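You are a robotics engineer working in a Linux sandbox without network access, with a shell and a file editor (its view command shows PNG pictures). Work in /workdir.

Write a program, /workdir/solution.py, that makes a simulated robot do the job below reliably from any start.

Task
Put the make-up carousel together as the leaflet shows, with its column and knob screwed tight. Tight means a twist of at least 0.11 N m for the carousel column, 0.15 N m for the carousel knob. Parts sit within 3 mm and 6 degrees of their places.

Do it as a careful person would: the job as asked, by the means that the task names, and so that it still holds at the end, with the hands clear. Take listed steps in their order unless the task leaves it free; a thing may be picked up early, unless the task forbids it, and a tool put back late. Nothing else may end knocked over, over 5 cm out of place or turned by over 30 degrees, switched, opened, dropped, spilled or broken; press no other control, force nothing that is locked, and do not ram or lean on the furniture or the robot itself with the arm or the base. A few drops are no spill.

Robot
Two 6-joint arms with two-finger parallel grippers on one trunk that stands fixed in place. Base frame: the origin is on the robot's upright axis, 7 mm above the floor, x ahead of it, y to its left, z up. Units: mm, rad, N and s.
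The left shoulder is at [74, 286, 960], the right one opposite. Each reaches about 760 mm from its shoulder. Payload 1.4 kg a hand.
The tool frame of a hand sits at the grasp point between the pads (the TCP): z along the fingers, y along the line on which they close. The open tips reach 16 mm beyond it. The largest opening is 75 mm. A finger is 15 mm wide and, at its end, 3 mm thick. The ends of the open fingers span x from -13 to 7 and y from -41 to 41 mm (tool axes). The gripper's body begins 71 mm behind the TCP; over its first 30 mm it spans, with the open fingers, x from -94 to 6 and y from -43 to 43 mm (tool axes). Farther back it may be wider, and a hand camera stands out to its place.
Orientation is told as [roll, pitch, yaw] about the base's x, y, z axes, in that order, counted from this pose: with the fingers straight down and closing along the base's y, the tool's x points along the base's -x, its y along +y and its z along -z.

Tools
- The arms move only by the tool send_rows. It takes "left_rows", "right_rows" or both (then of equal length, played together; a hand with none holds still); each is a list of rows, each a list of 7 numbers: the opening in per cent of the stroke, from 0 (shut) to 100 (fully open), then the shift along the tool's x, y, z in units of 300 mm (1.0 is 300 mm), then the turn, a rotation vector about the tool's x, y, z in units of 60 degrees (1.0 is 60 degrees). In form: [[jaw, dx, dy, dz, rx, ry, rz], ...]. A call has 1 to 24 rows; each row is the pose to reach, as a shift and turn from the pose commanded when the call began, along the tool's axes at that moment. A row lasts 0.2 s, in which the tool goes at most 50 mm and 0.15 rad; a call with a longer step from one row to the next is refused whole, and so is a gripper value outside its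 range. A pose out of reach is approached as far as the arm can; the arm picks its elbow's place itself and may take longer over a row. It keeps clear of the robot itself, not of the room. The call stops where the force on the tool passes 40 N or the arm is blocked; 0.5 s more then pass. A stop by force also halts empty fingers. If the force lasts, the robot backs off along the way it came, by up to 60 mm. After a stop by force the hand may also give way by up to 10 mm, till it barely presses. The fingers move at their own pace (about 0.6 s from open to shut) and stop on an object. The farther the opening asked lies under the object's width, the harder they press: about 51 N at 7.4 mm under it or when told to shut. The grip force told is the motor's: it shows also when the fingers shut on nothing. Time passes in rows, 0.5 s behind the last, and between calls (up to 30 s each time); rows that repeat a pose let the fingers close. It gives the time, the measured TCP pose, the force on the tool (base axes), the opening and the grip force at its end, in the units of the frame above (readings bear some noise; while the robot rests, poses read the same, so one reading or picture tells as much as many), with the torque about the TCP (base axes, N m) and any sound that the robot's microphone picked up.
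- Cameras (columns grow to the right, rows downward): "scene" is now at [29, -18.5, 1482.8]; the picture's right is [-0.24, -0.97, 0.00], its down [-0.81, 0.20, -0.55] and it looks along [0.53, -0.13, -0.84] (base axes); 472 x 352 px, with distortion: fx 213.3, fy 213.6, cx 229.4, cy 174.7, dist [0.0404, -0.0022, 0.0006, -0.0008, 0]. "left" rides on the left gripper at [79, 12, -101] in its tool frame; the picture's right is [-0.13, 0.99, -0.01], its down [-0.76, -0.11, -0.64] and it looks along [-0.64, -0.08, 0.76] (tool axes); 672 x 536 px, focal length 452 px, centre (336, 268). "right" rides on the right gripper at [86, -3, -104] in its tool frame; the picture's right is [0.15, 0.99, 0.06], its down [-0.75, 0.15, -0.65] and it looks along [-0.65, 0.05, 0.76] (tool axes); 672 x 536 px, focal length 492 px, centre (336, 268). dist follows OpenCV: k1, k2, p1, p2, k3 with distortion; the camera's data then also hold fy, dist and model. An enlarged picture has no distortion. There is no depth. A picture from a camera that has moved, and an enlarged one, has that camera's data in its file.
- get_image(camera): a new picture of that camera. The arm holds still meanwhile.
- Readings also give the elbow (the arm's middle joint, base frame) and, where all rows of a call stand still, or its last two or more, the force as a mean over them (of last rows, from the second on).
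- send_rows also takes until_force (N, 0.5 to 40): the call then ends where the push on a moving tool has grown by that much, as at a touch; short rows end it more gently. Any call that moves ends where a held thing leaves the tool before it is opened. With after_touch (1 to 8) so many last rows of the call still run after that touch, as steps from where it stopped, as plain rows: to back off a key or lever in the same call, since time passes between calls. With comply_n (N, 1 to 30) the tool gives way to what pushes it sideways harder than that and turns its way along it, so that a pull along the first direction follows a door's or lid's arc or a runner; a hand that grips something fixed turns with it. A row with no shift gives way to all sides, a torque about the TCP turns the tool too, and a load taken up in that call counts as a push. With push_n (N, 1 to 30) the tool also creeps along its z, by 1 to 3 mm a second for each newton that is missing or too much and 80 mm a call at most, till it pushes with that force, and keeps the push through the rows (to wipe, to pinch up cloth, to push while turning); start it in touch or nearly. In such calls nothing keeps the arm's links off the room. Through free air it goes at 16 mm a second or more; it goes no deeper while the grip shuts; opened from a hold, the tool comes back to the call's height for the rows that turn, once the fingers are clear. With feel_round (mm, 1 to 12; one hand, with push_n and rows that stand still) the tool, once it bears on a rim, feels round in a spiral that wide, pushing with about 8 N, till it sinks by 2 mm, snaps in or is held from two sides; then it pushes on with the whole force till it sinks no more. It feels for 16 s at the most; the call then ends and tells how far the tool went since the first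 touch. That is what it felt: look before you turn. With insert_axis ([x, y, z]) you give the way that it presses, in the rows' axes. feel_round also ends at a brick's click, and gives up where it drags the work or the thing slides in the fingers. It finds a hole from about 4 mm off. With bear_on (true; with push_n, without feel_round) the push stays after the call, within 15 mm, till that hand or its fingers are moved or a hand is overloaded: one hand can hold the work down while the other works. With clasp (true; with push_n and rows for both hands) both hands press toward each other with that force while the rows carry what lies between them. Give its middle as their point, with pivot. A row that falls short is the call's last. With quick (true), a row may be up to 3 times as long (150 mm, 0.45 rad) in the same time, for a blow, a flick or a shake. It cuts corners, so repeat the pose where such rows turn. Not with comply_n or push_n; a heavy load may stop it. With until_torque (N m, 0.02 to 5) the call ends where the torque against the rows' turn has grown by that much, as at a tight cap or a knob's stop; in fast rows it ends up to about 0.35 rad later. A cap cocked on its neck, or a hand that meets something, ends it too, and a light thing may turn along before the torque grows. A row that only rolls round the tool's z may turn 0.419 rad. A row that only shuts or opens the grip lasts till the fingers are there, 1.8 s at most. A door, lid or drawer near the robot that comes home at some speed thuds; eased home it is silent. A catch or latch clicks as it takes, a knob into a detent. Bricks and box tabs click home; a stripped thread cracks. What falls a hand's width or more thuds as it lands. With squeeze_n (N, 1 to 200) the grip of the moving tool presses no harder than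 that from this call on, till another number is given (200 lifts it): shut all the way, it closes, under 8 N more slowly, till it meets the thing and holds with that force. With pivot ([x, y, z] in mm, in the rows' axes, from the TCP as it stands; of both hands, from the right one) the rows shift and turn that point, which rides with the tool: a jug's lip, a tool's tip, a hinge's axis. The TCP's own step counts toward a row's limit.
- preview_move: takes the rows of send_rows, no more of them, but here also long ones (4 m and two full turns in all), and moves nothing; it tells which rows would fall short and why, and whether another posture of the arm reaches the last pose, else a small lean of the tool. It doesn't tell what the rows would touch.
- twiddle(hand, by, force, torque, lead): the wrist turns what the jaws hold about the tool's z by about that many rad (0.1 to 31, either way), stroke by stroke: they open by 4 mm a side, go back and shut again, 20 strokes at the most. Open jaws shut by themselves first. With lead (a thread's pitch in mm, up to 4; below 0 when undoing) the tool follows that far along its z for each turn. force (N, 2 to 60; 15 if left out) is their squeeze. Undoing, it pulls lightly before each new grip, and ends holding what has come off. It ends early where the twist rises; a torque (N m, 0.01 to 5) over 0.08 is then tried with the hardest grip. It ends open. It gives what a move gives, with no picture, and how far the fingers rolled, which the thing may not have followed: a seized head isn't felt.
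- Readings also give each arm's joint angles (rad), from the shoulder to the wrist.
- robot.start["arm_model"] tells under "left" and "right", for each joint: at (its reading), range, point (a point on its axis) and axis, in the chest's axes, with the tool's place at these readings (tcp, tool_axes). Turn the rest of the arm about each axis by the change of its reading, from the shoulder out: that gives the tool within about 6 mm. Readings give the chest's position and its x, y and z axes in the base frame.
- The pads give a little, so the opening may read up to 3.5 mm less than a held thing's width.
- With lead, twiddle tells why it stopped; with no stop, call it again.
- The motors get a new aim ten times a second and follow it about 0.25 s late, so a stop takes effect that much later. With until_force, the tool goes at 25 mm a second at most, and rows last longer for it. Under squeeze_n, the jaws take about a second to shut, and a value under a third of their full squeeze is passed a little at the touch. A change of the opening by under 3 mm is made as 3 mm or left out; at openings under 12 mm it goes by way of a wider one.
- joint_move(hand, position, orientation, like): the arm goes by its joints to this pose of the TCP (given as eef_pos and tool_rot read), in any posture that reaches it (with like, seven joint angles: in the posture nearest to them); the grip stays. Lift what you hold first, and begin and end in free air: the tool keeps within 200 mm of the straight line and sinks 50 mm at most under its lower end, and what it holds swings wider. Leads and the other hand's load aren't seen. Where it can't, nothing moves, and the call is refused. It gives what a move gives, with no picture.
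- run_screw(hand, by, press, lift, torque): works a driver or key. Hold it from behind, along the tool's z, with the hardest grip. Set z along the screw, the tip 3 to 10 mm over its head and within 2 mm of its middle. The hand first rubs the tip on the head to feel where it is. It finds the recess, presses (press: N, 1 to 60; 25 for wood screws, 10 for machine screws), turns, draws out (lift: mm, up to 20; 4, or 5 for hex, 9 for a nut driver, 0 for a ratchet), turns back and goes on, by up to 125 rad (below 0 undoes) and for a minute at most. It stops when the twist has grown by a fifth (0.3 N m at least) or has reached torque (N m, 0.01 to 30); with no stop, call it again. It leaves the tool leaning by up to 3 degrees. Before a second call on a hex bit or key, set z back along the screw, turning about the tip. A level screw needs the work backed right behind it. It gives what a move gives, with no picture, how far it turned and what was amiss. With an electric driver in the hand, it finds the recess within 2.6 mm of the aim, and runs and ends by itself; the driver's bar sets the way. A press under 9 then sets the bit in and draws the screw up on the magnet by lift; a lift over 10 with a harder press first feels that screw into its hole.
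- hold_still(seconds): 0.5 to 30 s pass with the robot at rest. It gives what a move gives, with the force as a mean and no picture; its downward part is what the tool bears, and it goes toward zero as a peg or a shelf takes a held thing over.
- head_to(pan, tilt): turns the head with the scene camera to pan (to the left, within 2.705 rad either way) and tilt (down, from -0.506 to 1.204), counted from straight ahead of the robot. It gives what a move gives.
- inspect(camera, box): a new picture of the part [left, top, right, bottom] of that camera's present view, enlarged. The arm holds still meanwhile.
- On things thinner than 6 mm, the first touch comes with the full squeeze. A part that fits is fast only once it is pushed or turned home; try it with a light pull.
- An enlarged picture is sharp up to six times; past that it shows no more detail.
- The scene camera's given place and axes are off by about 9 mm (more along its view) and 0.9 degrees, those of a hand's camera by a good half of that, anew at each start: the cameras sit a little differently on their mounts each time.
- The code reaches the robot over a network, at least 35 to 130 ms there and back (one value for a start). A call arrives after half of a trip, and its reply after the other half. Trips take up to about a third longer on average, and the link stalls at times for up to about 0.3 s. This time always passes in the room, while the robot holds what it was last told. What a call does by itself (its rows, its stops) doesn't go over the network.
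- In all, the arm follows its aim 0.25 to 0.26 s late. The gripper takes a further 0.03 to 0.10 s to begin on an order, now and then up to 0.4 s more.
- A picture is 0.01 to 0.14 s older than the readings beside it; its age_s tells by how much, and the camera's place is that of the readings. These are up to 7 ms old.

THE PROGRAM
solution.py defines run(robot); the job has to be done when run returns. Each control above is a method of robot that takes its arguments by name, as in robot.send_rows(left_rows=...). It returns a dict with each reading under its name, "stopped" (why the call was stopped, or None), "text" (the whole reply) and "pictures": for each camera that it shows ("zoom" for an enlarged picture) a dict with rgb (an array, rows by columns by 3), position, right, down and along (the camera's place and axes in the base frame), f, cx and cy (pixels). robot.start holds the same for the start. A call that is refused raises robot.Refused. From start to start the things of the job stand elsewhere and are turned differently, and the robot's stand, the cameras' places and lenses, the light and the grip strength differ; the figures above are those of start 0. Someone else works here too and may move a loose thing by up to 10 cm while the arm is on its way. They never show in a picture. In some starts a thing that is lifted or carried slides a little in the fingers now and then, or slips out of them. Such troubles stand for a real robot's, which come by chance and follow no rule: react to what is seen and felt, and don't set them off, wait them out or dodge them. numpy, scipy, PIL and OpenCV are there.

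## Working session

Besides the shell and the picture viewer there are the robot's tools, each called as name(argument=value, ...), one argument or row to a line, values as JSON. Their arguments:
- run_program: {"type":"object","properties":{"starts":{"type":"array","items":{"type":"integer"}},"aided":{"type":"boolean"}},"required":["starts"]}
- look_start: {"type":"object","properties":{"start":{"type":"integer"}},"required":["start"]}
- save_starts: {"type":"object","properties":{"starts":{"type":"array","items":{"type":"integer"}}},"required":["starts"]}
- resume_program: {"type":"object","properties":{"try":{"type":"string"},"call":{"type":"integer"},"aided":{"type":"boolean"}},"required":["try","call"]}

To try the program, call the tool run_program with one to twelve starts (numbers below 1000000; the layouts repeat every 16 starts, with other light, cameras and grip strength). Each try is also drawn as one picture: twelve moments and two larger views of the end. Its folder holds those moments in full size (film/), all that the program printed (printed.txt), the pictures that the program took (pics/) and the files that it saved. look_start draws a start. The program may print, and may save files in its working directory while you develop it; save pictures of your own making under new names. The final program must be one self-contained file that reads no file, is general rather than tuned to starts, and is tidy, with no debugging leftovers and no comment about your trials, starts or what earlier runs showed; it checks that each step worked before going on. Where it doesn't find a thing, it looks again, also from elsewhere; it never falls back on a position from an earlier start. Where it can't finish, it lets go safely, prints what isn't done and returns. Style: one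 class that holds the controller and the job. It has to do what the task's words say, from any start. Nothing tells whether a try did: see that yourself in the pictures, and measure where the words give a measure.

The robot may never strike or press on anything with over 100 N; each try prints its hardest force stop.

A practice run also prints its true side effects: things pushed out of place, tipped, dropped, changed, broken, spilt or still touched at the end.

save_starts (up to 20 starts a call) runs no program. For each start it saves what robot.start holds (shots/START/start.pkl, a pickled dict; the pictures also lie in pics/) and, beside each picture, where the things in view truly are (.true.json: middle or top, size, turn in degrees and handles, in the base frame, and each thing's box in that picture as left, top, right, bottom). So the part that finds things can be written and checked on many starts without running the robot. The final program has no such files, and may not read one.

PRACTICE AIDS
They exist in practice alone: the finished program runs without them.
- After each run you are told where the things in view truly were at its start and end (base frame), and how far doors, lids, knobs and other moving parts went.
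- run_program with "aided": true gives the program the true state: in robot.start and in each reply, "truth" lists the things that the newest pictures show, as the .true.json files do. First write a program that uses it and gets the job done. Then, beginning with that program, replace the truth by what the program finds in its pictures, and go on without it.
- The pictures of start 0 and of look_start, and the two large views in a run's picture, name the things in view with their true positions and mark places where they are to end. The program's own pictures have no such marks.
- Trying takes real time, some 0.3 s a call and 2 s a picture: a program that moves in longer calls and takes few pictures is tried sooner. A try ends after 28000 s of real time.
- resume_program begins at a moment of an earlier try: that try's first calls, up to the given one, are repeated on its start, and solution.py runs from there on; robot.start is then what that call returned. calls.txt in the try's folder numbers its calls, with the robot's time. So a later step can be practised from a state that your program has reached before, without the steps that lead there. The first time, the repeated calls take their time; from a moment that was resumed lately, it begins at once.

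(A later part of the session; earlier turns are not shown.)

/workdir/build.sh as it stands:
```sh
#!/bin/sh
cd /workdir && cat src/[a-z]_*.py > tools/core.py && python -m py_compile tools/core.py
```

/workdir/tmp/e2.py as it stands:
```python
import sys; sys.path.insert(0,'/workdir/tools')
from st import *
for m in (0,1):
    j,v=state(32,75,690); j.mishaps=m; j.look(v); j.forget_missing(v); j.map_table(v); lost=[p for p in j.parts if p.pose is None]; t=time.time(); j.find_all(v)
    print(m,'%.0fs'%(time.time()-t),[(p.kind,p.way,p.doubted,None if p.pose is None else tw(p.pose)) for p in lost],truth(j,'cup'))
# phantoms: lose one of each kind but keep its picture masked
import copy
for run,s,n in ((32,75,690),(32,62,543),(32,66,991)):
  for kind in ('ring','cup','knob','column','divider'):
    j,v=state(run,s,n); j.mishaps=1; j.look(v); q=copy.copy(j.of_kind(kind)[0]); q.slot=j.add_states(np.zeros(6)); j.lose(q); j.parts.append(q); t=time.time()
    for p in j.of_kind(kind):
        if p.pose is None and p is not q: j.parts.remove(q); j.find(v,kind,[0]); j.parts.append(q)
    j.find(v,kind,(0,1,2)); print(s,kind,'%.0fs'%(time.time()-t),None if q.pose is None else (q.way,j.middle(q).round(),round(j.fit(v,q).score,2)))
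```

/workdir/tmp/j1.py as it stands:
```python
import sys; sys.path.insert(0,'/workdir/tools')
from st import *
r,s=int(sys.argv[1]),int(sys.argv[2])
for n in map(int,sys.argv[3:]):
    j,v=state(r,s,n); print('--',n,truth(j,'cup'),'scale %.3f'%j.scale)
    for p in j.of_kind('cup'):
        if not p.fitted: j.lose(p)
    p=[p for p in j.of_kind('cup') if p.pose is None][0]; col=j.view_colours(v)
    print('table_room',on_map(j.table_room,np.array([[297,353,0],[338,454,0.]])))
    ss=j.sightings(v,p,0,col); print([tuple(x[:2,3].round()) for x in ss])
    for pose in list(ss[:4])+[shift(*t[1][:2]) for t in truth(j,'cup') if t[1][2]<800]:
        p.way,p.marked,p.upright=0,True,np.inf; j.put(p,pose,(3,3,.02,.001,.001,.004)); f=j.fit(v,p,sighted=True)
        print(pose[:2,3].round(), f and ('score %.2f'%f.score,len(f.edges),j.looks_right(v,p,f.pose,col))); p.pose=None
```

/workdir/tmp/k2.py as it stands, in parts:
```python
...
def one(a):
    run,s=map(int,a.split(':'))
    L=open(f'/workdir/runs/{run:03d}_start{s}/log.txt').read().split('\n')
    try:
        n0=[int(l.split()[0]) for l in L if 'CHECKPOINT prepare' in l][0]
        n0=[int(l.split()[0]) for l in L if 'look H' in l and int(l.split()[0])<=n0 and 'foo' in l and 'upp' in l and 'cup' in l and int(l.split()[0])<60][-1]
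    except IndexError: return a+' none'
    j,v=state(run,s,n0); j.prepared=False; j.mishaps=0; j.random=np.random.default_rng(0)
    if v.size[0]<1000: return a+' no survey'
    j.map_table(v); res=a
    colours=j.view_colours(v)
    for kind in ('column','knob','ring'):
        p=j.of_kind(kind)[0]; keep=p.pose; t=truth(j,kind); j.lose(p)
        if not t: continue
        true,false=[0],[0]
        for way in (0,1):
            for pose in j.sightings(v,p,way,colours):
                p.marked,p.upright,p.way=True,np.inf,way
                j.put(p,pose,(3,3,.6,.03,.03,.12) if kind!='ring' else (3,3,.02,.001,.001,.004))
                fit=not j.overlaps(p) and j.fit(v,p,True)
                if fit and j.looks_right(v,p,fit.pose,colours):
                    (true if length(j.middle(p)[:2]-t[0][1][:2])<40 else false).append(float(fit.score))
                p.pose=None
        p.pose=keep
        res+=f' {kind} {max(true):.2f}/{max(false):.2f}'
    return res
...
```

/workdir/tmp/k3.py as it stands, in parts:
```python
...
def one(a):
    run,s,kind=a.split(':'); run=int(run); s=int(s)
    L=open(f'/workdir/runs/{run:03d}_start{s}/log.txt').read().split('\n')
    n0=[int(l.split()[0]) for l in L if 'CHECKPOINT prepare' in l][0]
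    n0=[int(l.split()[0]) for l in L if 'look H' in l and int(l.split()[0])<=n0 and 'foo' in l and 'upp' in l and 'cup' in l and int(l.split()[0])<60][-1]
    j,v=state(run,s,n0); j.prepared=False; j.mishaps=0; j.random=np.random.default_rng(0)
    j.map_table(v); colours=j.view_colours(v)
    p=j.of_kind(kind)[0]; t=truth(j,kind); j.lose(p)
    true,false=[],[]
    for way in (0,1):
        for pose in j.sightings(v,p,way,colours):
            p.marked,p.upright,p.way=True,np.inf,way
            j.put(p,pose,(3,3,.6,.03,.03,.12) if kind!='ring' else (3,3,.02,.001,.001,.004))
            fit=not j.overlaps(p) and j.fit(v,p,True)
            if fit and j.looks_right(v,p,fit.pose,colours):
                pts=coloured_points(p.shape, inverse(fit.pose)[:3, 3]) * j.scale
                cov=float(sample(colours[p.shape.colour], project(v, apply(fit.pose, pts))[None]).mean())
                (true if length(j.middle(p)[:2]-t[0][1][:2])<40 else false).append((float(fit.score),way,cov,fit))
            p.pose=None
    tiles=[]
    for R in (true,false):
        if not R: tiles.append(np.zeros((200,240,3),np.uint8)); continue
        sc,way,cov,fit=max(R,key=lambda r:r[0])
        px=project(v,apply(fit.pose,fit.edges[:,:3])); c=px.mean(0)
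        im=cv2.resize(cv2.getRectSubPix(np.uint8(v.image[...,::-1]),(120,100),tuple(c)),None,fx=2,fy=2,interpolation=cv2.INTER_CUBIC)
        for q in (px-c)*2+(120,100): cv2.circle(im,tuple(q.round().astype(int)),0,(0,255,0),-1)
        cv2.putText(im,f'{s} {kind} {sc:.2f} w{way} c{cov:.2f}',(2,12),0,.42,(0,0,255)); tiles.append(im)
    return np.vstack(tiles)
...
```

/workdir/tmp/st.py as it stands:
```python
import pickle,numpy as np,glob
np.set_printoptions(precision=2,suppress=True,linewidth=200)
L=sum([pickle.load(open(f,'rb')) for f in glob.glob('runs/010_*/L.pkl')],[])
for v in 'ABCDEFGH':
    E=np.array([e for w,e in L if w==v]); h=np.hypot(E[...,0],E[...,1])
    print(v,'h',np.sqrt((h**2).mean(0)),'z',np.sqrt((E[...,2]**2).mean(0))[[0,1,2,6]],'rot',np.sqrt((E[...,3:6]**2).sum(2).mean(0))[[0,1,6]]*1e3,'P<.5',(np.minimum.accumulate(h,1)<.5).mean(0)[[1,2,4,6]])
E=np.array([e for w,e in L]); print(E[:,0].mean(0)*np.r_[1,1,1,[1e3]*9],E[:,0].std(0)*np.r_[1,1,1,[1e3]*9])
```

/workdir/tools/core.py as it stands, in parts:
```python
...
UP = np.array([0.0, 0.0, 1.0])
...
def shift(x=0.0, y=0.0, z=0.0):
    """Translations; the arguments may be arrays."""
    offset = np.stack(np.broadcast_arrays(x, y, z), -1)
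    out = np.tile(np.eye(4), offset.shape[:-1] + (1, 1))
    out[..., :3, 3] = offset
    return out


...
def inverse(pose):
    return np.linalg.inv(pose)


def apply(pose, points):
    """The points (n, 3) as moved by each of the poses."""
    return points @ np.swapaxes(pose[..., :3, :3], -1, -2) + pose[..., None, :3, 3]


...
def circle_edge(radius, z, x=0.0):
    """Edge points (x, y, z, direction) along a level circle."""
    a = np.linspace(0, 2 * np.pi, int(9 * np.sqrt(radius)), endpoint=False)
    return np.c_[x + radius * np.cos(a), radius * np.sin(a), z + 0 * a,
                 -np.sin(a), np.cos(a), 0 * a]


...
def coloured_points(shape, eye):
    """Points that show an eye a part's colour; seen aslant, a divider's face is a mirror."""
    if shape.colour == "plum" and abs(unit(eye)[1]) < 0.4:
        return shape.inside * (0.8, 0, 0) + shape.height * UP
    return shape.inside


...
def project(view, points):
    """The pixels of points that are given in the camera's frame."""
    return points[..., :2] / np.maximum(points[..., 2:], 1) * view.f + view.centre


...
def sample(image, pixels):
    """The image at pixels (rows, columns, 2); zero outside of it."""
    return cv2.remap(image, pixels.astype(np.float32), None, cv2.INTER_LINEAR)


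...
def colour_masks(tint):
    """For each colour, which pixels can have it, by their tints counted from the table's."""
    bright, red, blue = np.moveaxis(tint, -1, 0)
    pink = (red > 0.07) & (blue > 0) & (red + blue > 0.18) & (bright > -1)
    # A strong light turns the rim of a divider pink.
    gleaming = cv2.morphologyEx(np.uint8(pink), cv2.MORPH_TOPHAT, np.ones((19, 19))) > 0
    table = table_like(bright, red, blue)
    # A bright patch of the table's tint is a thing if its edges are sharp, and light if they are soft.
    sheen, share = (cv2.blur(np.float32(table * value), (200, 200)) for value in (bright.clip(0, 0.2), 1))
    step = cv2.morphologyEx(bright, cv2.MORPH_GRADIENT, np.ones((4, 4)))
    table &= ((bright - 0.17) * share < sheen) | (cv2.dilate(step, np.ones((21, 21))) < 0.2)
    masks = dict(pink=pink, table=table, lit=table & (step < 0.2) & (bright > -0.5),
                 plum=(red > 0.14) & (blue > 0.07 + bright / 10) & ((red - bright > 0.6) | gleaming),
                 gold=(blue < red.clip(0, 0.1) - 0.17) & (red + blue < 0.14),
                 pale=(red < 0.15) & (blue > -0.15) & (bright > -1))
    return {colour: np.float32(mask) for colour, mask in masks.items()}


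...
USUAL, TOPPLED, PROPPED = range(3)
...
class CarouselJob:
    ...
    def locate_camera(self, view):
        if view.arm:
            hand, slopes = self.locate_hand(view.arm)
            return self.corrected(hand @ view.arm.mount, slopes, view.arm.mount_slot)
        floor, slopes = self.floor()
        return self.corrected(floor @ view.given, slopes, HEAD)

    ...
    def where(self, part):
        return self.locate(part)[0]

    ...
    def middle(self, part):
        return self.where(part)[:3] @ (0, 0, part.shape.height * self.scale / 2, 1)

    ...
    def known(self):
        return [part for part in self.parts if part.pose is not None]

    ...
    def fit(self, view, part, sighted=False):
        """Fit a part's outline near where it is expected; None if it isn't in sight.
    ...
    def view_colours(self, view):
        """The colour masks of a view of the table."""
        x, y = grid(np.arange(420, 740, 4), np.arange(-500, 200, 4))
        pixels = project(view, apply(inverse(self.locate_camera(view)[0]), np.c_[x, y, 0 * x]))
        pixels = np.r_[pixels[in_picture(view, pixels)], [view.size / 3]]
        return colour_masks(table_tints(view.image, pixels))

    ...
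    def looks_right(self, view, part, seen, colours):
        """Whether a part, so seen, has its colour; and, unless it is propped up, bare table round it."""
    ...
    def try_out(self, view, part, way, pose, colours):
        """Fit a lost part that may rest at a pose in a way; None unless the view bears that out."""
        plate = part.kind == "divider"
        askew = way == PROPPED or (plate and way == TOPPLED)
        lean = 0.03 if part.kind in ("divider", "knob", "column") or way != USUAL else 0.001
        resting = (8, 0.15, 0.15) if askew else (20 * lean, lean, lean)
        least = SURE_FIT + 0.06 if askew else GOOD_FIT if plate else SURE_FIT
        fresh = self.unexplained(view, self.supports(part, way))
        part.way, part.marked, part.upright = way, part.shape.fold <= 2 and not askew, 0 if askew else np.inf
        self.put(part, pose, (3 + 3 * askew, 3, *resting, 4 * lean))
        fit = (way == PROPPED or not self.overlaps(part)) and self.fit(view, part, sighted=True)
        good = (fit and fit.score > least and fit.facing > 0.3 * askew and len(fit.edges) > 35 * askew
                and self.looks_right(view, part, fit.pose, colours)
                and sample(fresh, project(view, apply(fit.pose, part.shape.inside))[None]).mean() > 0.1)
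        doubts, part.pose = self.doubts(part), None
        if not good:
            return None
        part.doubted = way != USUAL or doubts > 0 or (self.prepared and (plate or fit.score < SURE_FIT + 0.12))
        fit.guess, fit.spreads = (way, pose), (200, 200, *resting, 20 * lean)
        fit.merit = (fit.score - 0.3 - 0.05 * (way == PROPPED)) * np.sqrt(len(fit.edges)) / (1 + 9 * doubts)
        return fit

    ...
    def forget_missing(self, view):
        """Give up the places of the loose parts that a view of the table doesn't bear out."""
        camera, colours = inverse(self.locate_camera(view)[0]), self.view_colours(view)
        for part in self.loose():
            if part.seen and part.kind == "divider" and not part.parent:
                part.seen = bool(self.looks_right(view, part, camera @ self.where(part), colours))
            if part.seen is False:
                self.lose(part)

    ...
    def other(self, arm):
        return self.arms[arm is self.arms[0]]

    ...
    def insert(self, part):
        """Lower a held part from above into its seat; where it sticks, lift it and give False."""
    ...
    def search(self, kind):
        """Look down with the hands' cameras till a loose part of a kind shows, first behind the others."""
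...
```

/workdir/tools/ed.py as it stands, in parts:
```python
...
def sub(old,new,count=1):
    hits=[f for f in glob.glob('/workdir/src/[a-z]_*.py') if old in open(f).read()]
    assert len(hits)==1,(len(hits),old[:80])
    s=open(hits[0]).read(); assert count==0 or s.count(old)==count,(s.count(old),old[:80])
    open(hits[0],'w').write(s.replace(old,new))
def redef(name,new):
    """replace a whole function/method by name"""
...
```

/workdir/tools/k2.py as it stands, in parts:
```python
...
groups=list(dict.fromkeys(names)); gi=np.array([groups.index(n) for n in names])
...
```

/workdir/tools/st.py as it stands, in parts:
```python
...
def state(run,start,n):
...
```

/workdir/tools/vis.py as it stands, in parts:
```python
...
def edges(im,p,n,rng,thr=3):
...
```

View /workdir/tmp/a.png

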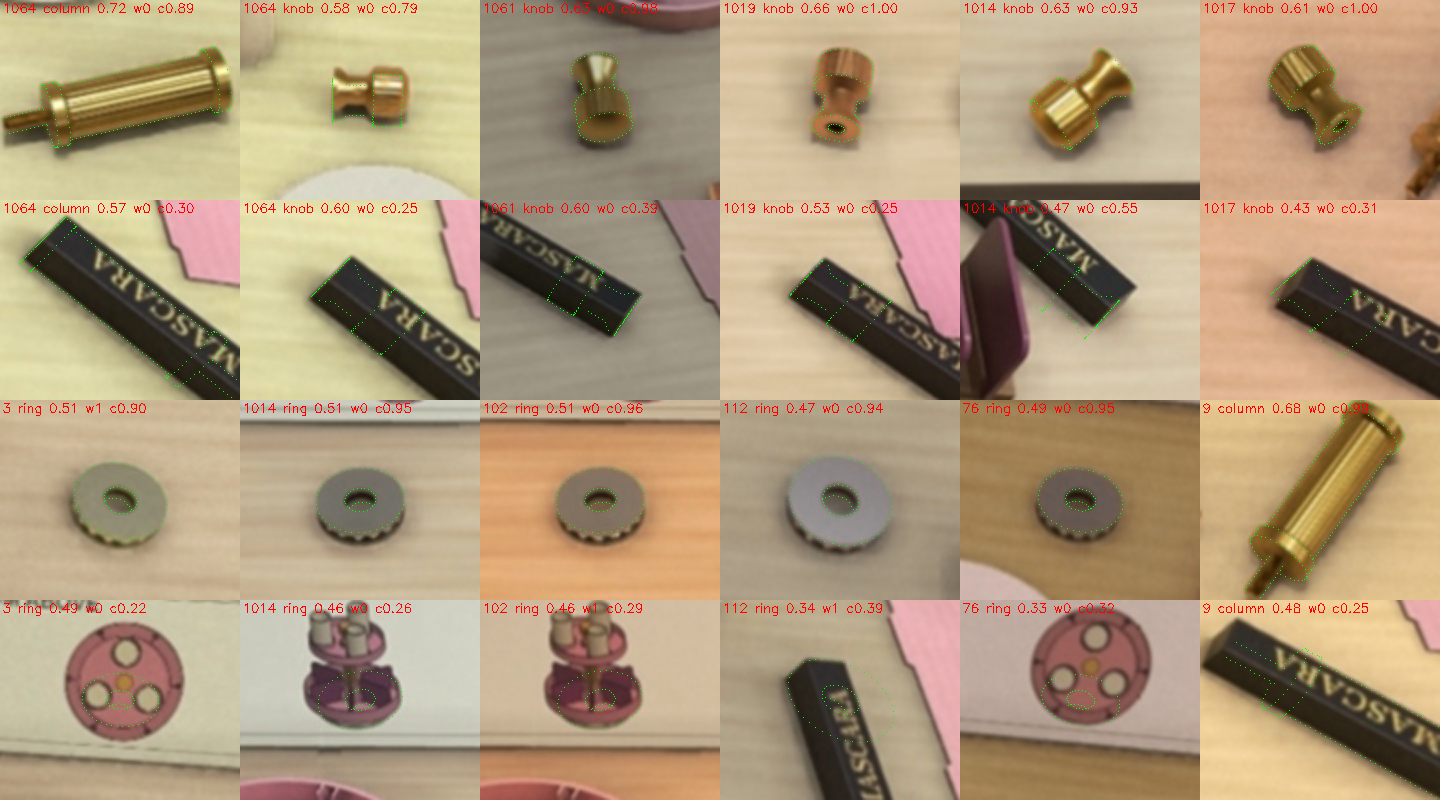

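```bash
cd /workdir && cat > tmp/k4.py <<'E'
import sys; sys.path.insert(0,'/workdir/tools')
from st import *
from multiprocessing import Pool
def one(a):
    run,s=map(int,a.split(':'))
    L=open(f'/workdir/runs/{run:03d}_start{s}/log.txt').read().split('\n')
    try:
        n0=[int(l.split()[0]) for l in L if 'CHECKPOINT prepare' in l][0]
        n0=[int(l.split()[0]) for l in L if 'look H' in l and int(l.split()[0])<=n0 and 'foo' in l and 'upp' in l and 'cup' in l and int(l.split()[0])<60][-1]
    except IndexError: return []
    j,v=state(run,s,n0)
    if v.size[0]<1000: return []
    colours=j.view_colours(v); cam=inverse(j.locate_camera(v)[0]); out=[]
    for p in j.known():
        if p is j.holder: continue
        seen=cam@j.where(p)
        pts=coloured_points(p.shape, inverse(seen)[:3, 3]) * j.scale
        out.append((p.kind,a,round(float(sample(colours[p.shape.colour], project(v, apply(seen, pts))[None]).mean()),2)))
    return out
if __name__=='__main__':
    args=[f"{int(d.split('/')[-1][:3])}:{d.split('start')[-1]}" for r in ('021','032','037','038','039','042') for d in sorted(glob.glob(f'/workdir/runs/{r}_start*'))]
    R=sum(Pool(2).map(one,args),[])
    for kind in SEARCH_ORDER:
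        print(kind,SHAPES[kind].colour,[r[1:] for r in sorted([r for r in R if r[0]==kind],key=lambda r:r[2])[:7]])
E
timeout 570 python tmp/k4.py 2>&1 | tail -12; grep -n "def coloured_points" -A14 src/*.py
```

```text
lower tier pink [('32:73', 0.69), ('37:1009', 0.75), ('37:1003', 0.77), ('42:119', 0.77), ('32:74', 0.78), ('42:114', 0.79), ('21:5', 0.8)]
upper tier pink [('37:1009', 0.6), ('21:5', 0.81), ('37:1003', 0.81), ('42:113', 0.81), ('42:123', 0.81), ('21:1', 0.83), ('38:1061', 0.84)]
foot pale [('21:0', 1.0), ('21:1', 1.0), ('21:10', 1.0), ('21:11', 1.0), ('21:2', 1.0), ('21:3', 1.0), ('21:4', 1.0)]
divider plum [('32:76', 0.17), ('37:1079', 0.22), ('37:1003', 0.69), ('38:1056', 0.69), ('39:108', 0.69), ('32:62', 0.74), ('32:65', 0.76)]
cup pale [('37:1079', 0.38), ('37:1079', 0.43), ('32:62', 0.75), ('32:65', 0.78), ('38:1061', 0.79), ('21:11', 0.83), ('32:62', 0.83)]
column gold [('38:1012', 0.0), ('39:105', 0.12), ('37:1027', 0.58), ('42:117', 0.62), ('32:76', 0.64), ('42:113', 0.73), ('21:8', 0.74)]
knob gold [('42:109', 0.41), ('39:102', 0.64), ('21:4', 0.71), ('38:1022', 0.71), ('21:8', 0.72), ('21:6', 0.73), ('38:1010', 0.76)]
ring pale [('21:3', 0.9), ('21:11', 0.92), ('32:66', 0.92), ('32:75', 0.92), ('37:1003', 0.92), ('38:1019', 0.92), ('39:1019', 0.92)]
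src/a_geometry.py:345:def coloured_points(shape, eye):
src/a_geometry.py-346-    """Points that show an eye a part's colour; seen aslant, a divider's face is a mirror."""
src/a_geometry.py-347-    if shape.colour == "plum" and abs(unit(eye)[1]) < 0.4:
src/a_geometry.py-348-        return shape.inside * (0.8, 0, 0) + shape.height * UP
src/a_geometry.py-349-    return shape.inside
src/a_geometry.py-350-
src/a_geometry.py-351-
src/a_geometry.py-352-def in_boxes(shape, points):
src/a_geometry.py-353-    """The points (n, 3) in the frame of each of a part's boxes: (boxes, n, 3)."""
src/a_geometry.py-354-    return points @ turn("z", shape.boxes[:, 0])[:, :3, :3]
src/a_geometry.py-355-
src/a_geometry.py-356-
src/a_geometry.py-357-def distance_to(shape, points):
src/a_geometry.py-358-    """Signed distance of points (n, 3) from a part, in its own frame."""
src/a_geometry.py-359-    distance = np.full(len(points), np.inf)
```

```bash
cd /workdir && python tmp/k3.py 38:1012:column 39:105:column 37:1027:column 42:117:column 42:109:knob 39:102:knob 2>&1 | tail -3
```

```text
(no output)
```

View /workdir/tmp/a.png

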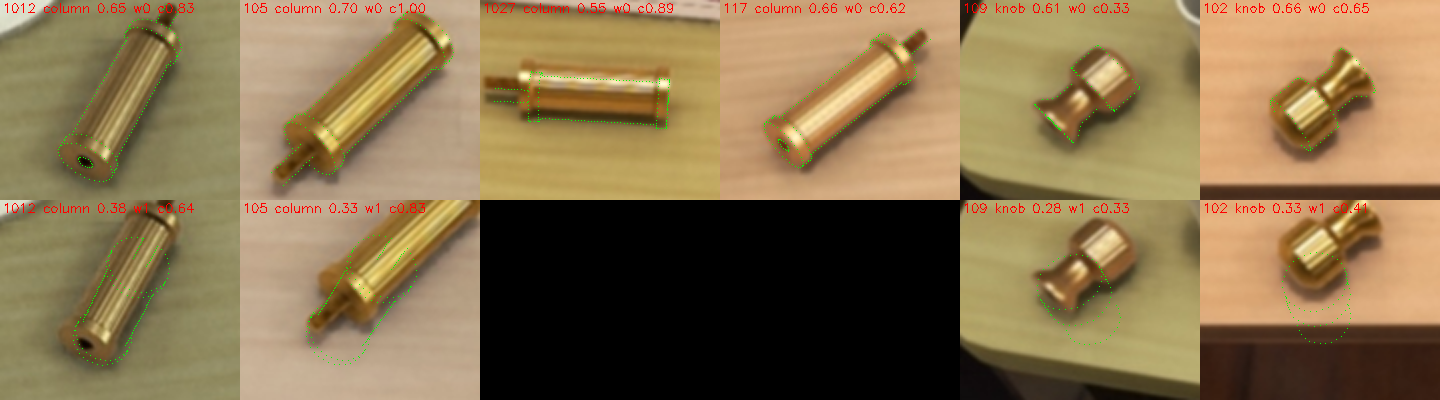

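```bash
cd /workdir && cat tools/ed.py | head -30; grep -n "looks_right" src/*.py tools/*.py | grep -v core.py | grep -v devsol | cut -c1-160; cat > tmp/ed1.py <<'E'
import sys; sys.path.insert(0,'/workdir/tools')
from ed import *
sub('''                 pale=(red < 0.15) & (blue > -0.15) & (bright > -1))''','''                 pale=(red < 0.15) & (blue > -0.15) & (bright > -1), black=(bright < -1) & (blue > -0.1))''')
redef('looks_right','''    def likeness(self, view, part, seen, colours):
        """How much of a part, so seen, has its colour; 0 if it or the table round it looks wrong."""
        def share(colour, points):
            return sample(colours[colour], project(view, apply(seen, points))[None]).mean()

        shape = part.shape
        covered = share(shape.colour, coloured_points(shape, inverse(seen)[:3, 3]) * self.scale)
        if part.kind == "divider" and (
                covered < 0.55 or share("plum", shape.edges[:, :3] * 1.25 - 6 * UP) > 0.8
                or share("pink", shape.inside) > share("plum", shape.inside) + 0.5):
            return 0
        if shape.colour == "gold" and share("black", shape.inside) > max(covered / 2, 0.2):
            return 0
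        # Only its stud tells one end of the column from the other.
        if part is self.column and share("table", circle_edge(6, 102)[:, :3] * self.scale) > 0.85:
            return 0
        if part.way == PROPPED:
            return covered * (covered > 0.45)
        around = apply(inverse(self.where(part)) @ shift(*self.middle(part)[:2]),
                       circle_edge(max(shape.radius, shape.height / 2) + 22, 0)[:, :3])
        return covered * (covered > 0.2 and share("table", around) > 0.2)
''')
sub('''        good = (fit and fit.score > least and fit.facing > 0.3 * askew and len(fit.edges) > 35 * askew
                and self.looks_right(view, part, fit.pose, colours)
                and sample''','''        likeness = fit and self.likeness(view, part, fit.pose, colours)
        if likeness and way == USUAL and part in (self.ring, self.column, self.knob):
            fit.score += 0.1 * (likeness - 0.6)
        good = (likeness and fit.score > least and fit.facing > 0.3 * askew and len(fit.edges) > 35 * askew
                and sample''')
sub('''bool(self.looks_right(view, part, camera @ self.where(part), colours))''','''bool(self.likeness(view, part, camera @ self.where(part), colours))''')
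E
python tmp/ed1.py && ./build.sh && sed -i 's/looks_right/likeness/g' tmp/k1.py tmp/k2.py tmp/k3.py tmp/f1.py tmp/j1.py tmp/e2.py; grep -n "looks_right" -l tools/*.py src/*.py; sed -i 's/\.append(float(fit.score))/.append(float(fit.score)+(way==0)*.1*(j.likeness(v,p,fit.pose,colours)-.6))/' tmp/k2.py
timeout 570 python tmp/k2.py > tmp/k2.txt 2>&1; cat > tmp/k2s.py <<'E'
import re
for kind in ('column','knob','ring'):
    R=[(l.split()[0],*map(float,m.groups())) for l in open('/workdir/tmp/k2.txt') for m in [re.search(kind+r' ([\d.]+)/([\d.]+)',l)] if m]
    print(kind,len(R),'true lowest',[(r[0],r[1]) for r in sorted(R,key=lambda r:r[1])[:6]])
    print('   false highest',[(r[0],r[2],r[1]) for r in sorted(R,key=lambda r:-r[2])[:6]])
E
python tmp/k2s.py
```

```text
"""tiny edit helper: sub(file, old, new)"""
import glob
def sub(old,new,count=1):
    hits=[f for f in glob.glob('/workdir/src/[a-z]_*.py') if old in open(f).read()]
    assert len(hits)==1,(len(hits),old[:80])
    s=open(hits[0]).read(); assert count==0 or s.count(old)==count,(s.count(old),old[:80])
    open(hits[0],'w').write(s.replace(old,new))
def redef(name,new):
    """replace a whole function/method by name"""
    import re
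    for f in glob.glob('/workdir/src/[a-z]_*.py'):
        L=open(f).read().split('\n')
        for i,l in enumerate(L):
            m=re.match(r'( *)def '+name+r'\(',l)
            if m and len(m.group(1))<=4:
                ind=len(m.group(1)); j=i+1
                while j<len(L) and (not L[j].strip() or len(L[j])-len(L[j].lstrip())>ind): j+=1
                if new.strip():
                    while not L[j-1].strip(): j-=1
                L[i:j]=new.strip('\n').split('\n') if new.strip() else []
                open(f,'w').write('\n'.join(L)); return
    raise KeyError(name)
src/c_estimate.py:506:    def looks_right(self, view, part, seen, colours):
src/c_estimate.py:552:                and self.looks_right(view, part, fit.pose, colours)
src/c_estimate.py:603:                part.seen = bool(self.looks_right(view, part, camera @ self.where(part), colours))
column 72 true lowest [('38:1010', 0.52), ('37:1015', 0.55), ('39:1010', 0.56), ('42:111', 0.57), ('37:1027', 0.58), ('32:62', 0.59)]
   false highest [('32:72', 0.52, 0.73), ('37:1076', 0.5, 0.59), ('32:82', 0.4, 0.64), ('38:1012', 0.38, 0.67), ('42:114', 0.38, 0.63), ('37:1060', 0.36, 0.63)]
knob 69 true lowest [('37:1060', 0.5), ('42:116', 0.5), ('21:4', 0.51), ('39:100', 0.51), ('38:1005', 0.55), ('37:1076', 0.56)]
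   false highest [('39:105', 0.5, 0.63), ('38:1014', 0.49, 0.66), ('38:1061', 0.47, 0.66), ('21:5', 0.45, 0.69), ('32:72', 0.45, 0.63), ('38:1012', 0.45, 0.56)]
ring 72 true lowest [('42:112', 0.5), ('42:118', 0.51), ('32:70', 0.52), ('32:76', 0.52), ('21:2', 0.53), ('21:6', 0.53)]
   false highest [('21:3', 0.49, 0.54), ('38:1014', 0.46, 0.55), ('21:6', 0.45, 0.53), ('37:1079', 0.45, 0.55), ('39:102', 0.45, 0.54), ('39:103', 0.45, 0.59)]
```

```bash
cd /workdir && cat > tmp/ed1.py <<'E'
import sys; sys.path.insert(0,'/workdir/tools')
from ed import *
sub('''if likeness and way == USUAL and part in''','''if likeness and not askew and part in''')
E
python tmp/ed1.py && ./build.sh && timeout 575 python tools/t6.py $(for r in 021 032 037 038 039 042; do for d in runs/${r}_start*; do echo $((10#$r)):${d##*start}; done; done) 2>&1 | grep -v "lost \[\] off \[\]" | cut -c1-200
```

```text
21:11 6s lost [] off [('divider', 22), ('divider', 43)]
21:2 5s lost [] off [('divider', 12), ('divider', 15)]
21:7 5s lost [] off [('divider', 24), ('divider', 21)]
32:66 6s lost [] off [('divider', 62), ('divider', 48)]
32:76 6s lost [] off [('divider', 30)]
32:82 6s lost [] off [('divider', 58), ('divider', 57)]
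37:1003 6s lost [] off [('divider', 42)]
38:1010 6s lost [] off [('divider', 13)]
39:1010 7s lost [] off [('divider', 15)]
39:105 5s lost [] off [('divider', 42)]
39:107 7s lost [] off [('divider', 41)]
42:114 6s lost [] off [('divider', 58), ('divider', 41)]
42:119 6s lost [] off [('divider', 22)]
```

```bash
cd /workdir && cp -r src src_043 && cat tmp/stage.json; ls tmp/resume.txt; cat tmp/resume.txt; cat solution.py | head -20
```

```text
{}
tmp/resume.txt
/workdir/runs/039_start107/cp444.pkl
/workdir/runs/039_start100/cp892.pkl
/workdir/runs/039_start107/cp583.pkl
import sys; sys.path.insert(0,'/workdir/tools')
from dev import *
def run(robot): resume(robot) if robot.start['time_s']>1 else main(robot)
```

```bash
cd /workdir && grep -n "resume" tools/dev.py | head
```

```text
100:def resume(robot):
102:    """resume from the checkpoint named in /workdir/tmp/resume.txt whose time matches"""
104:    for f in open('/workdir/tmp/resume.txt').read().split():
```

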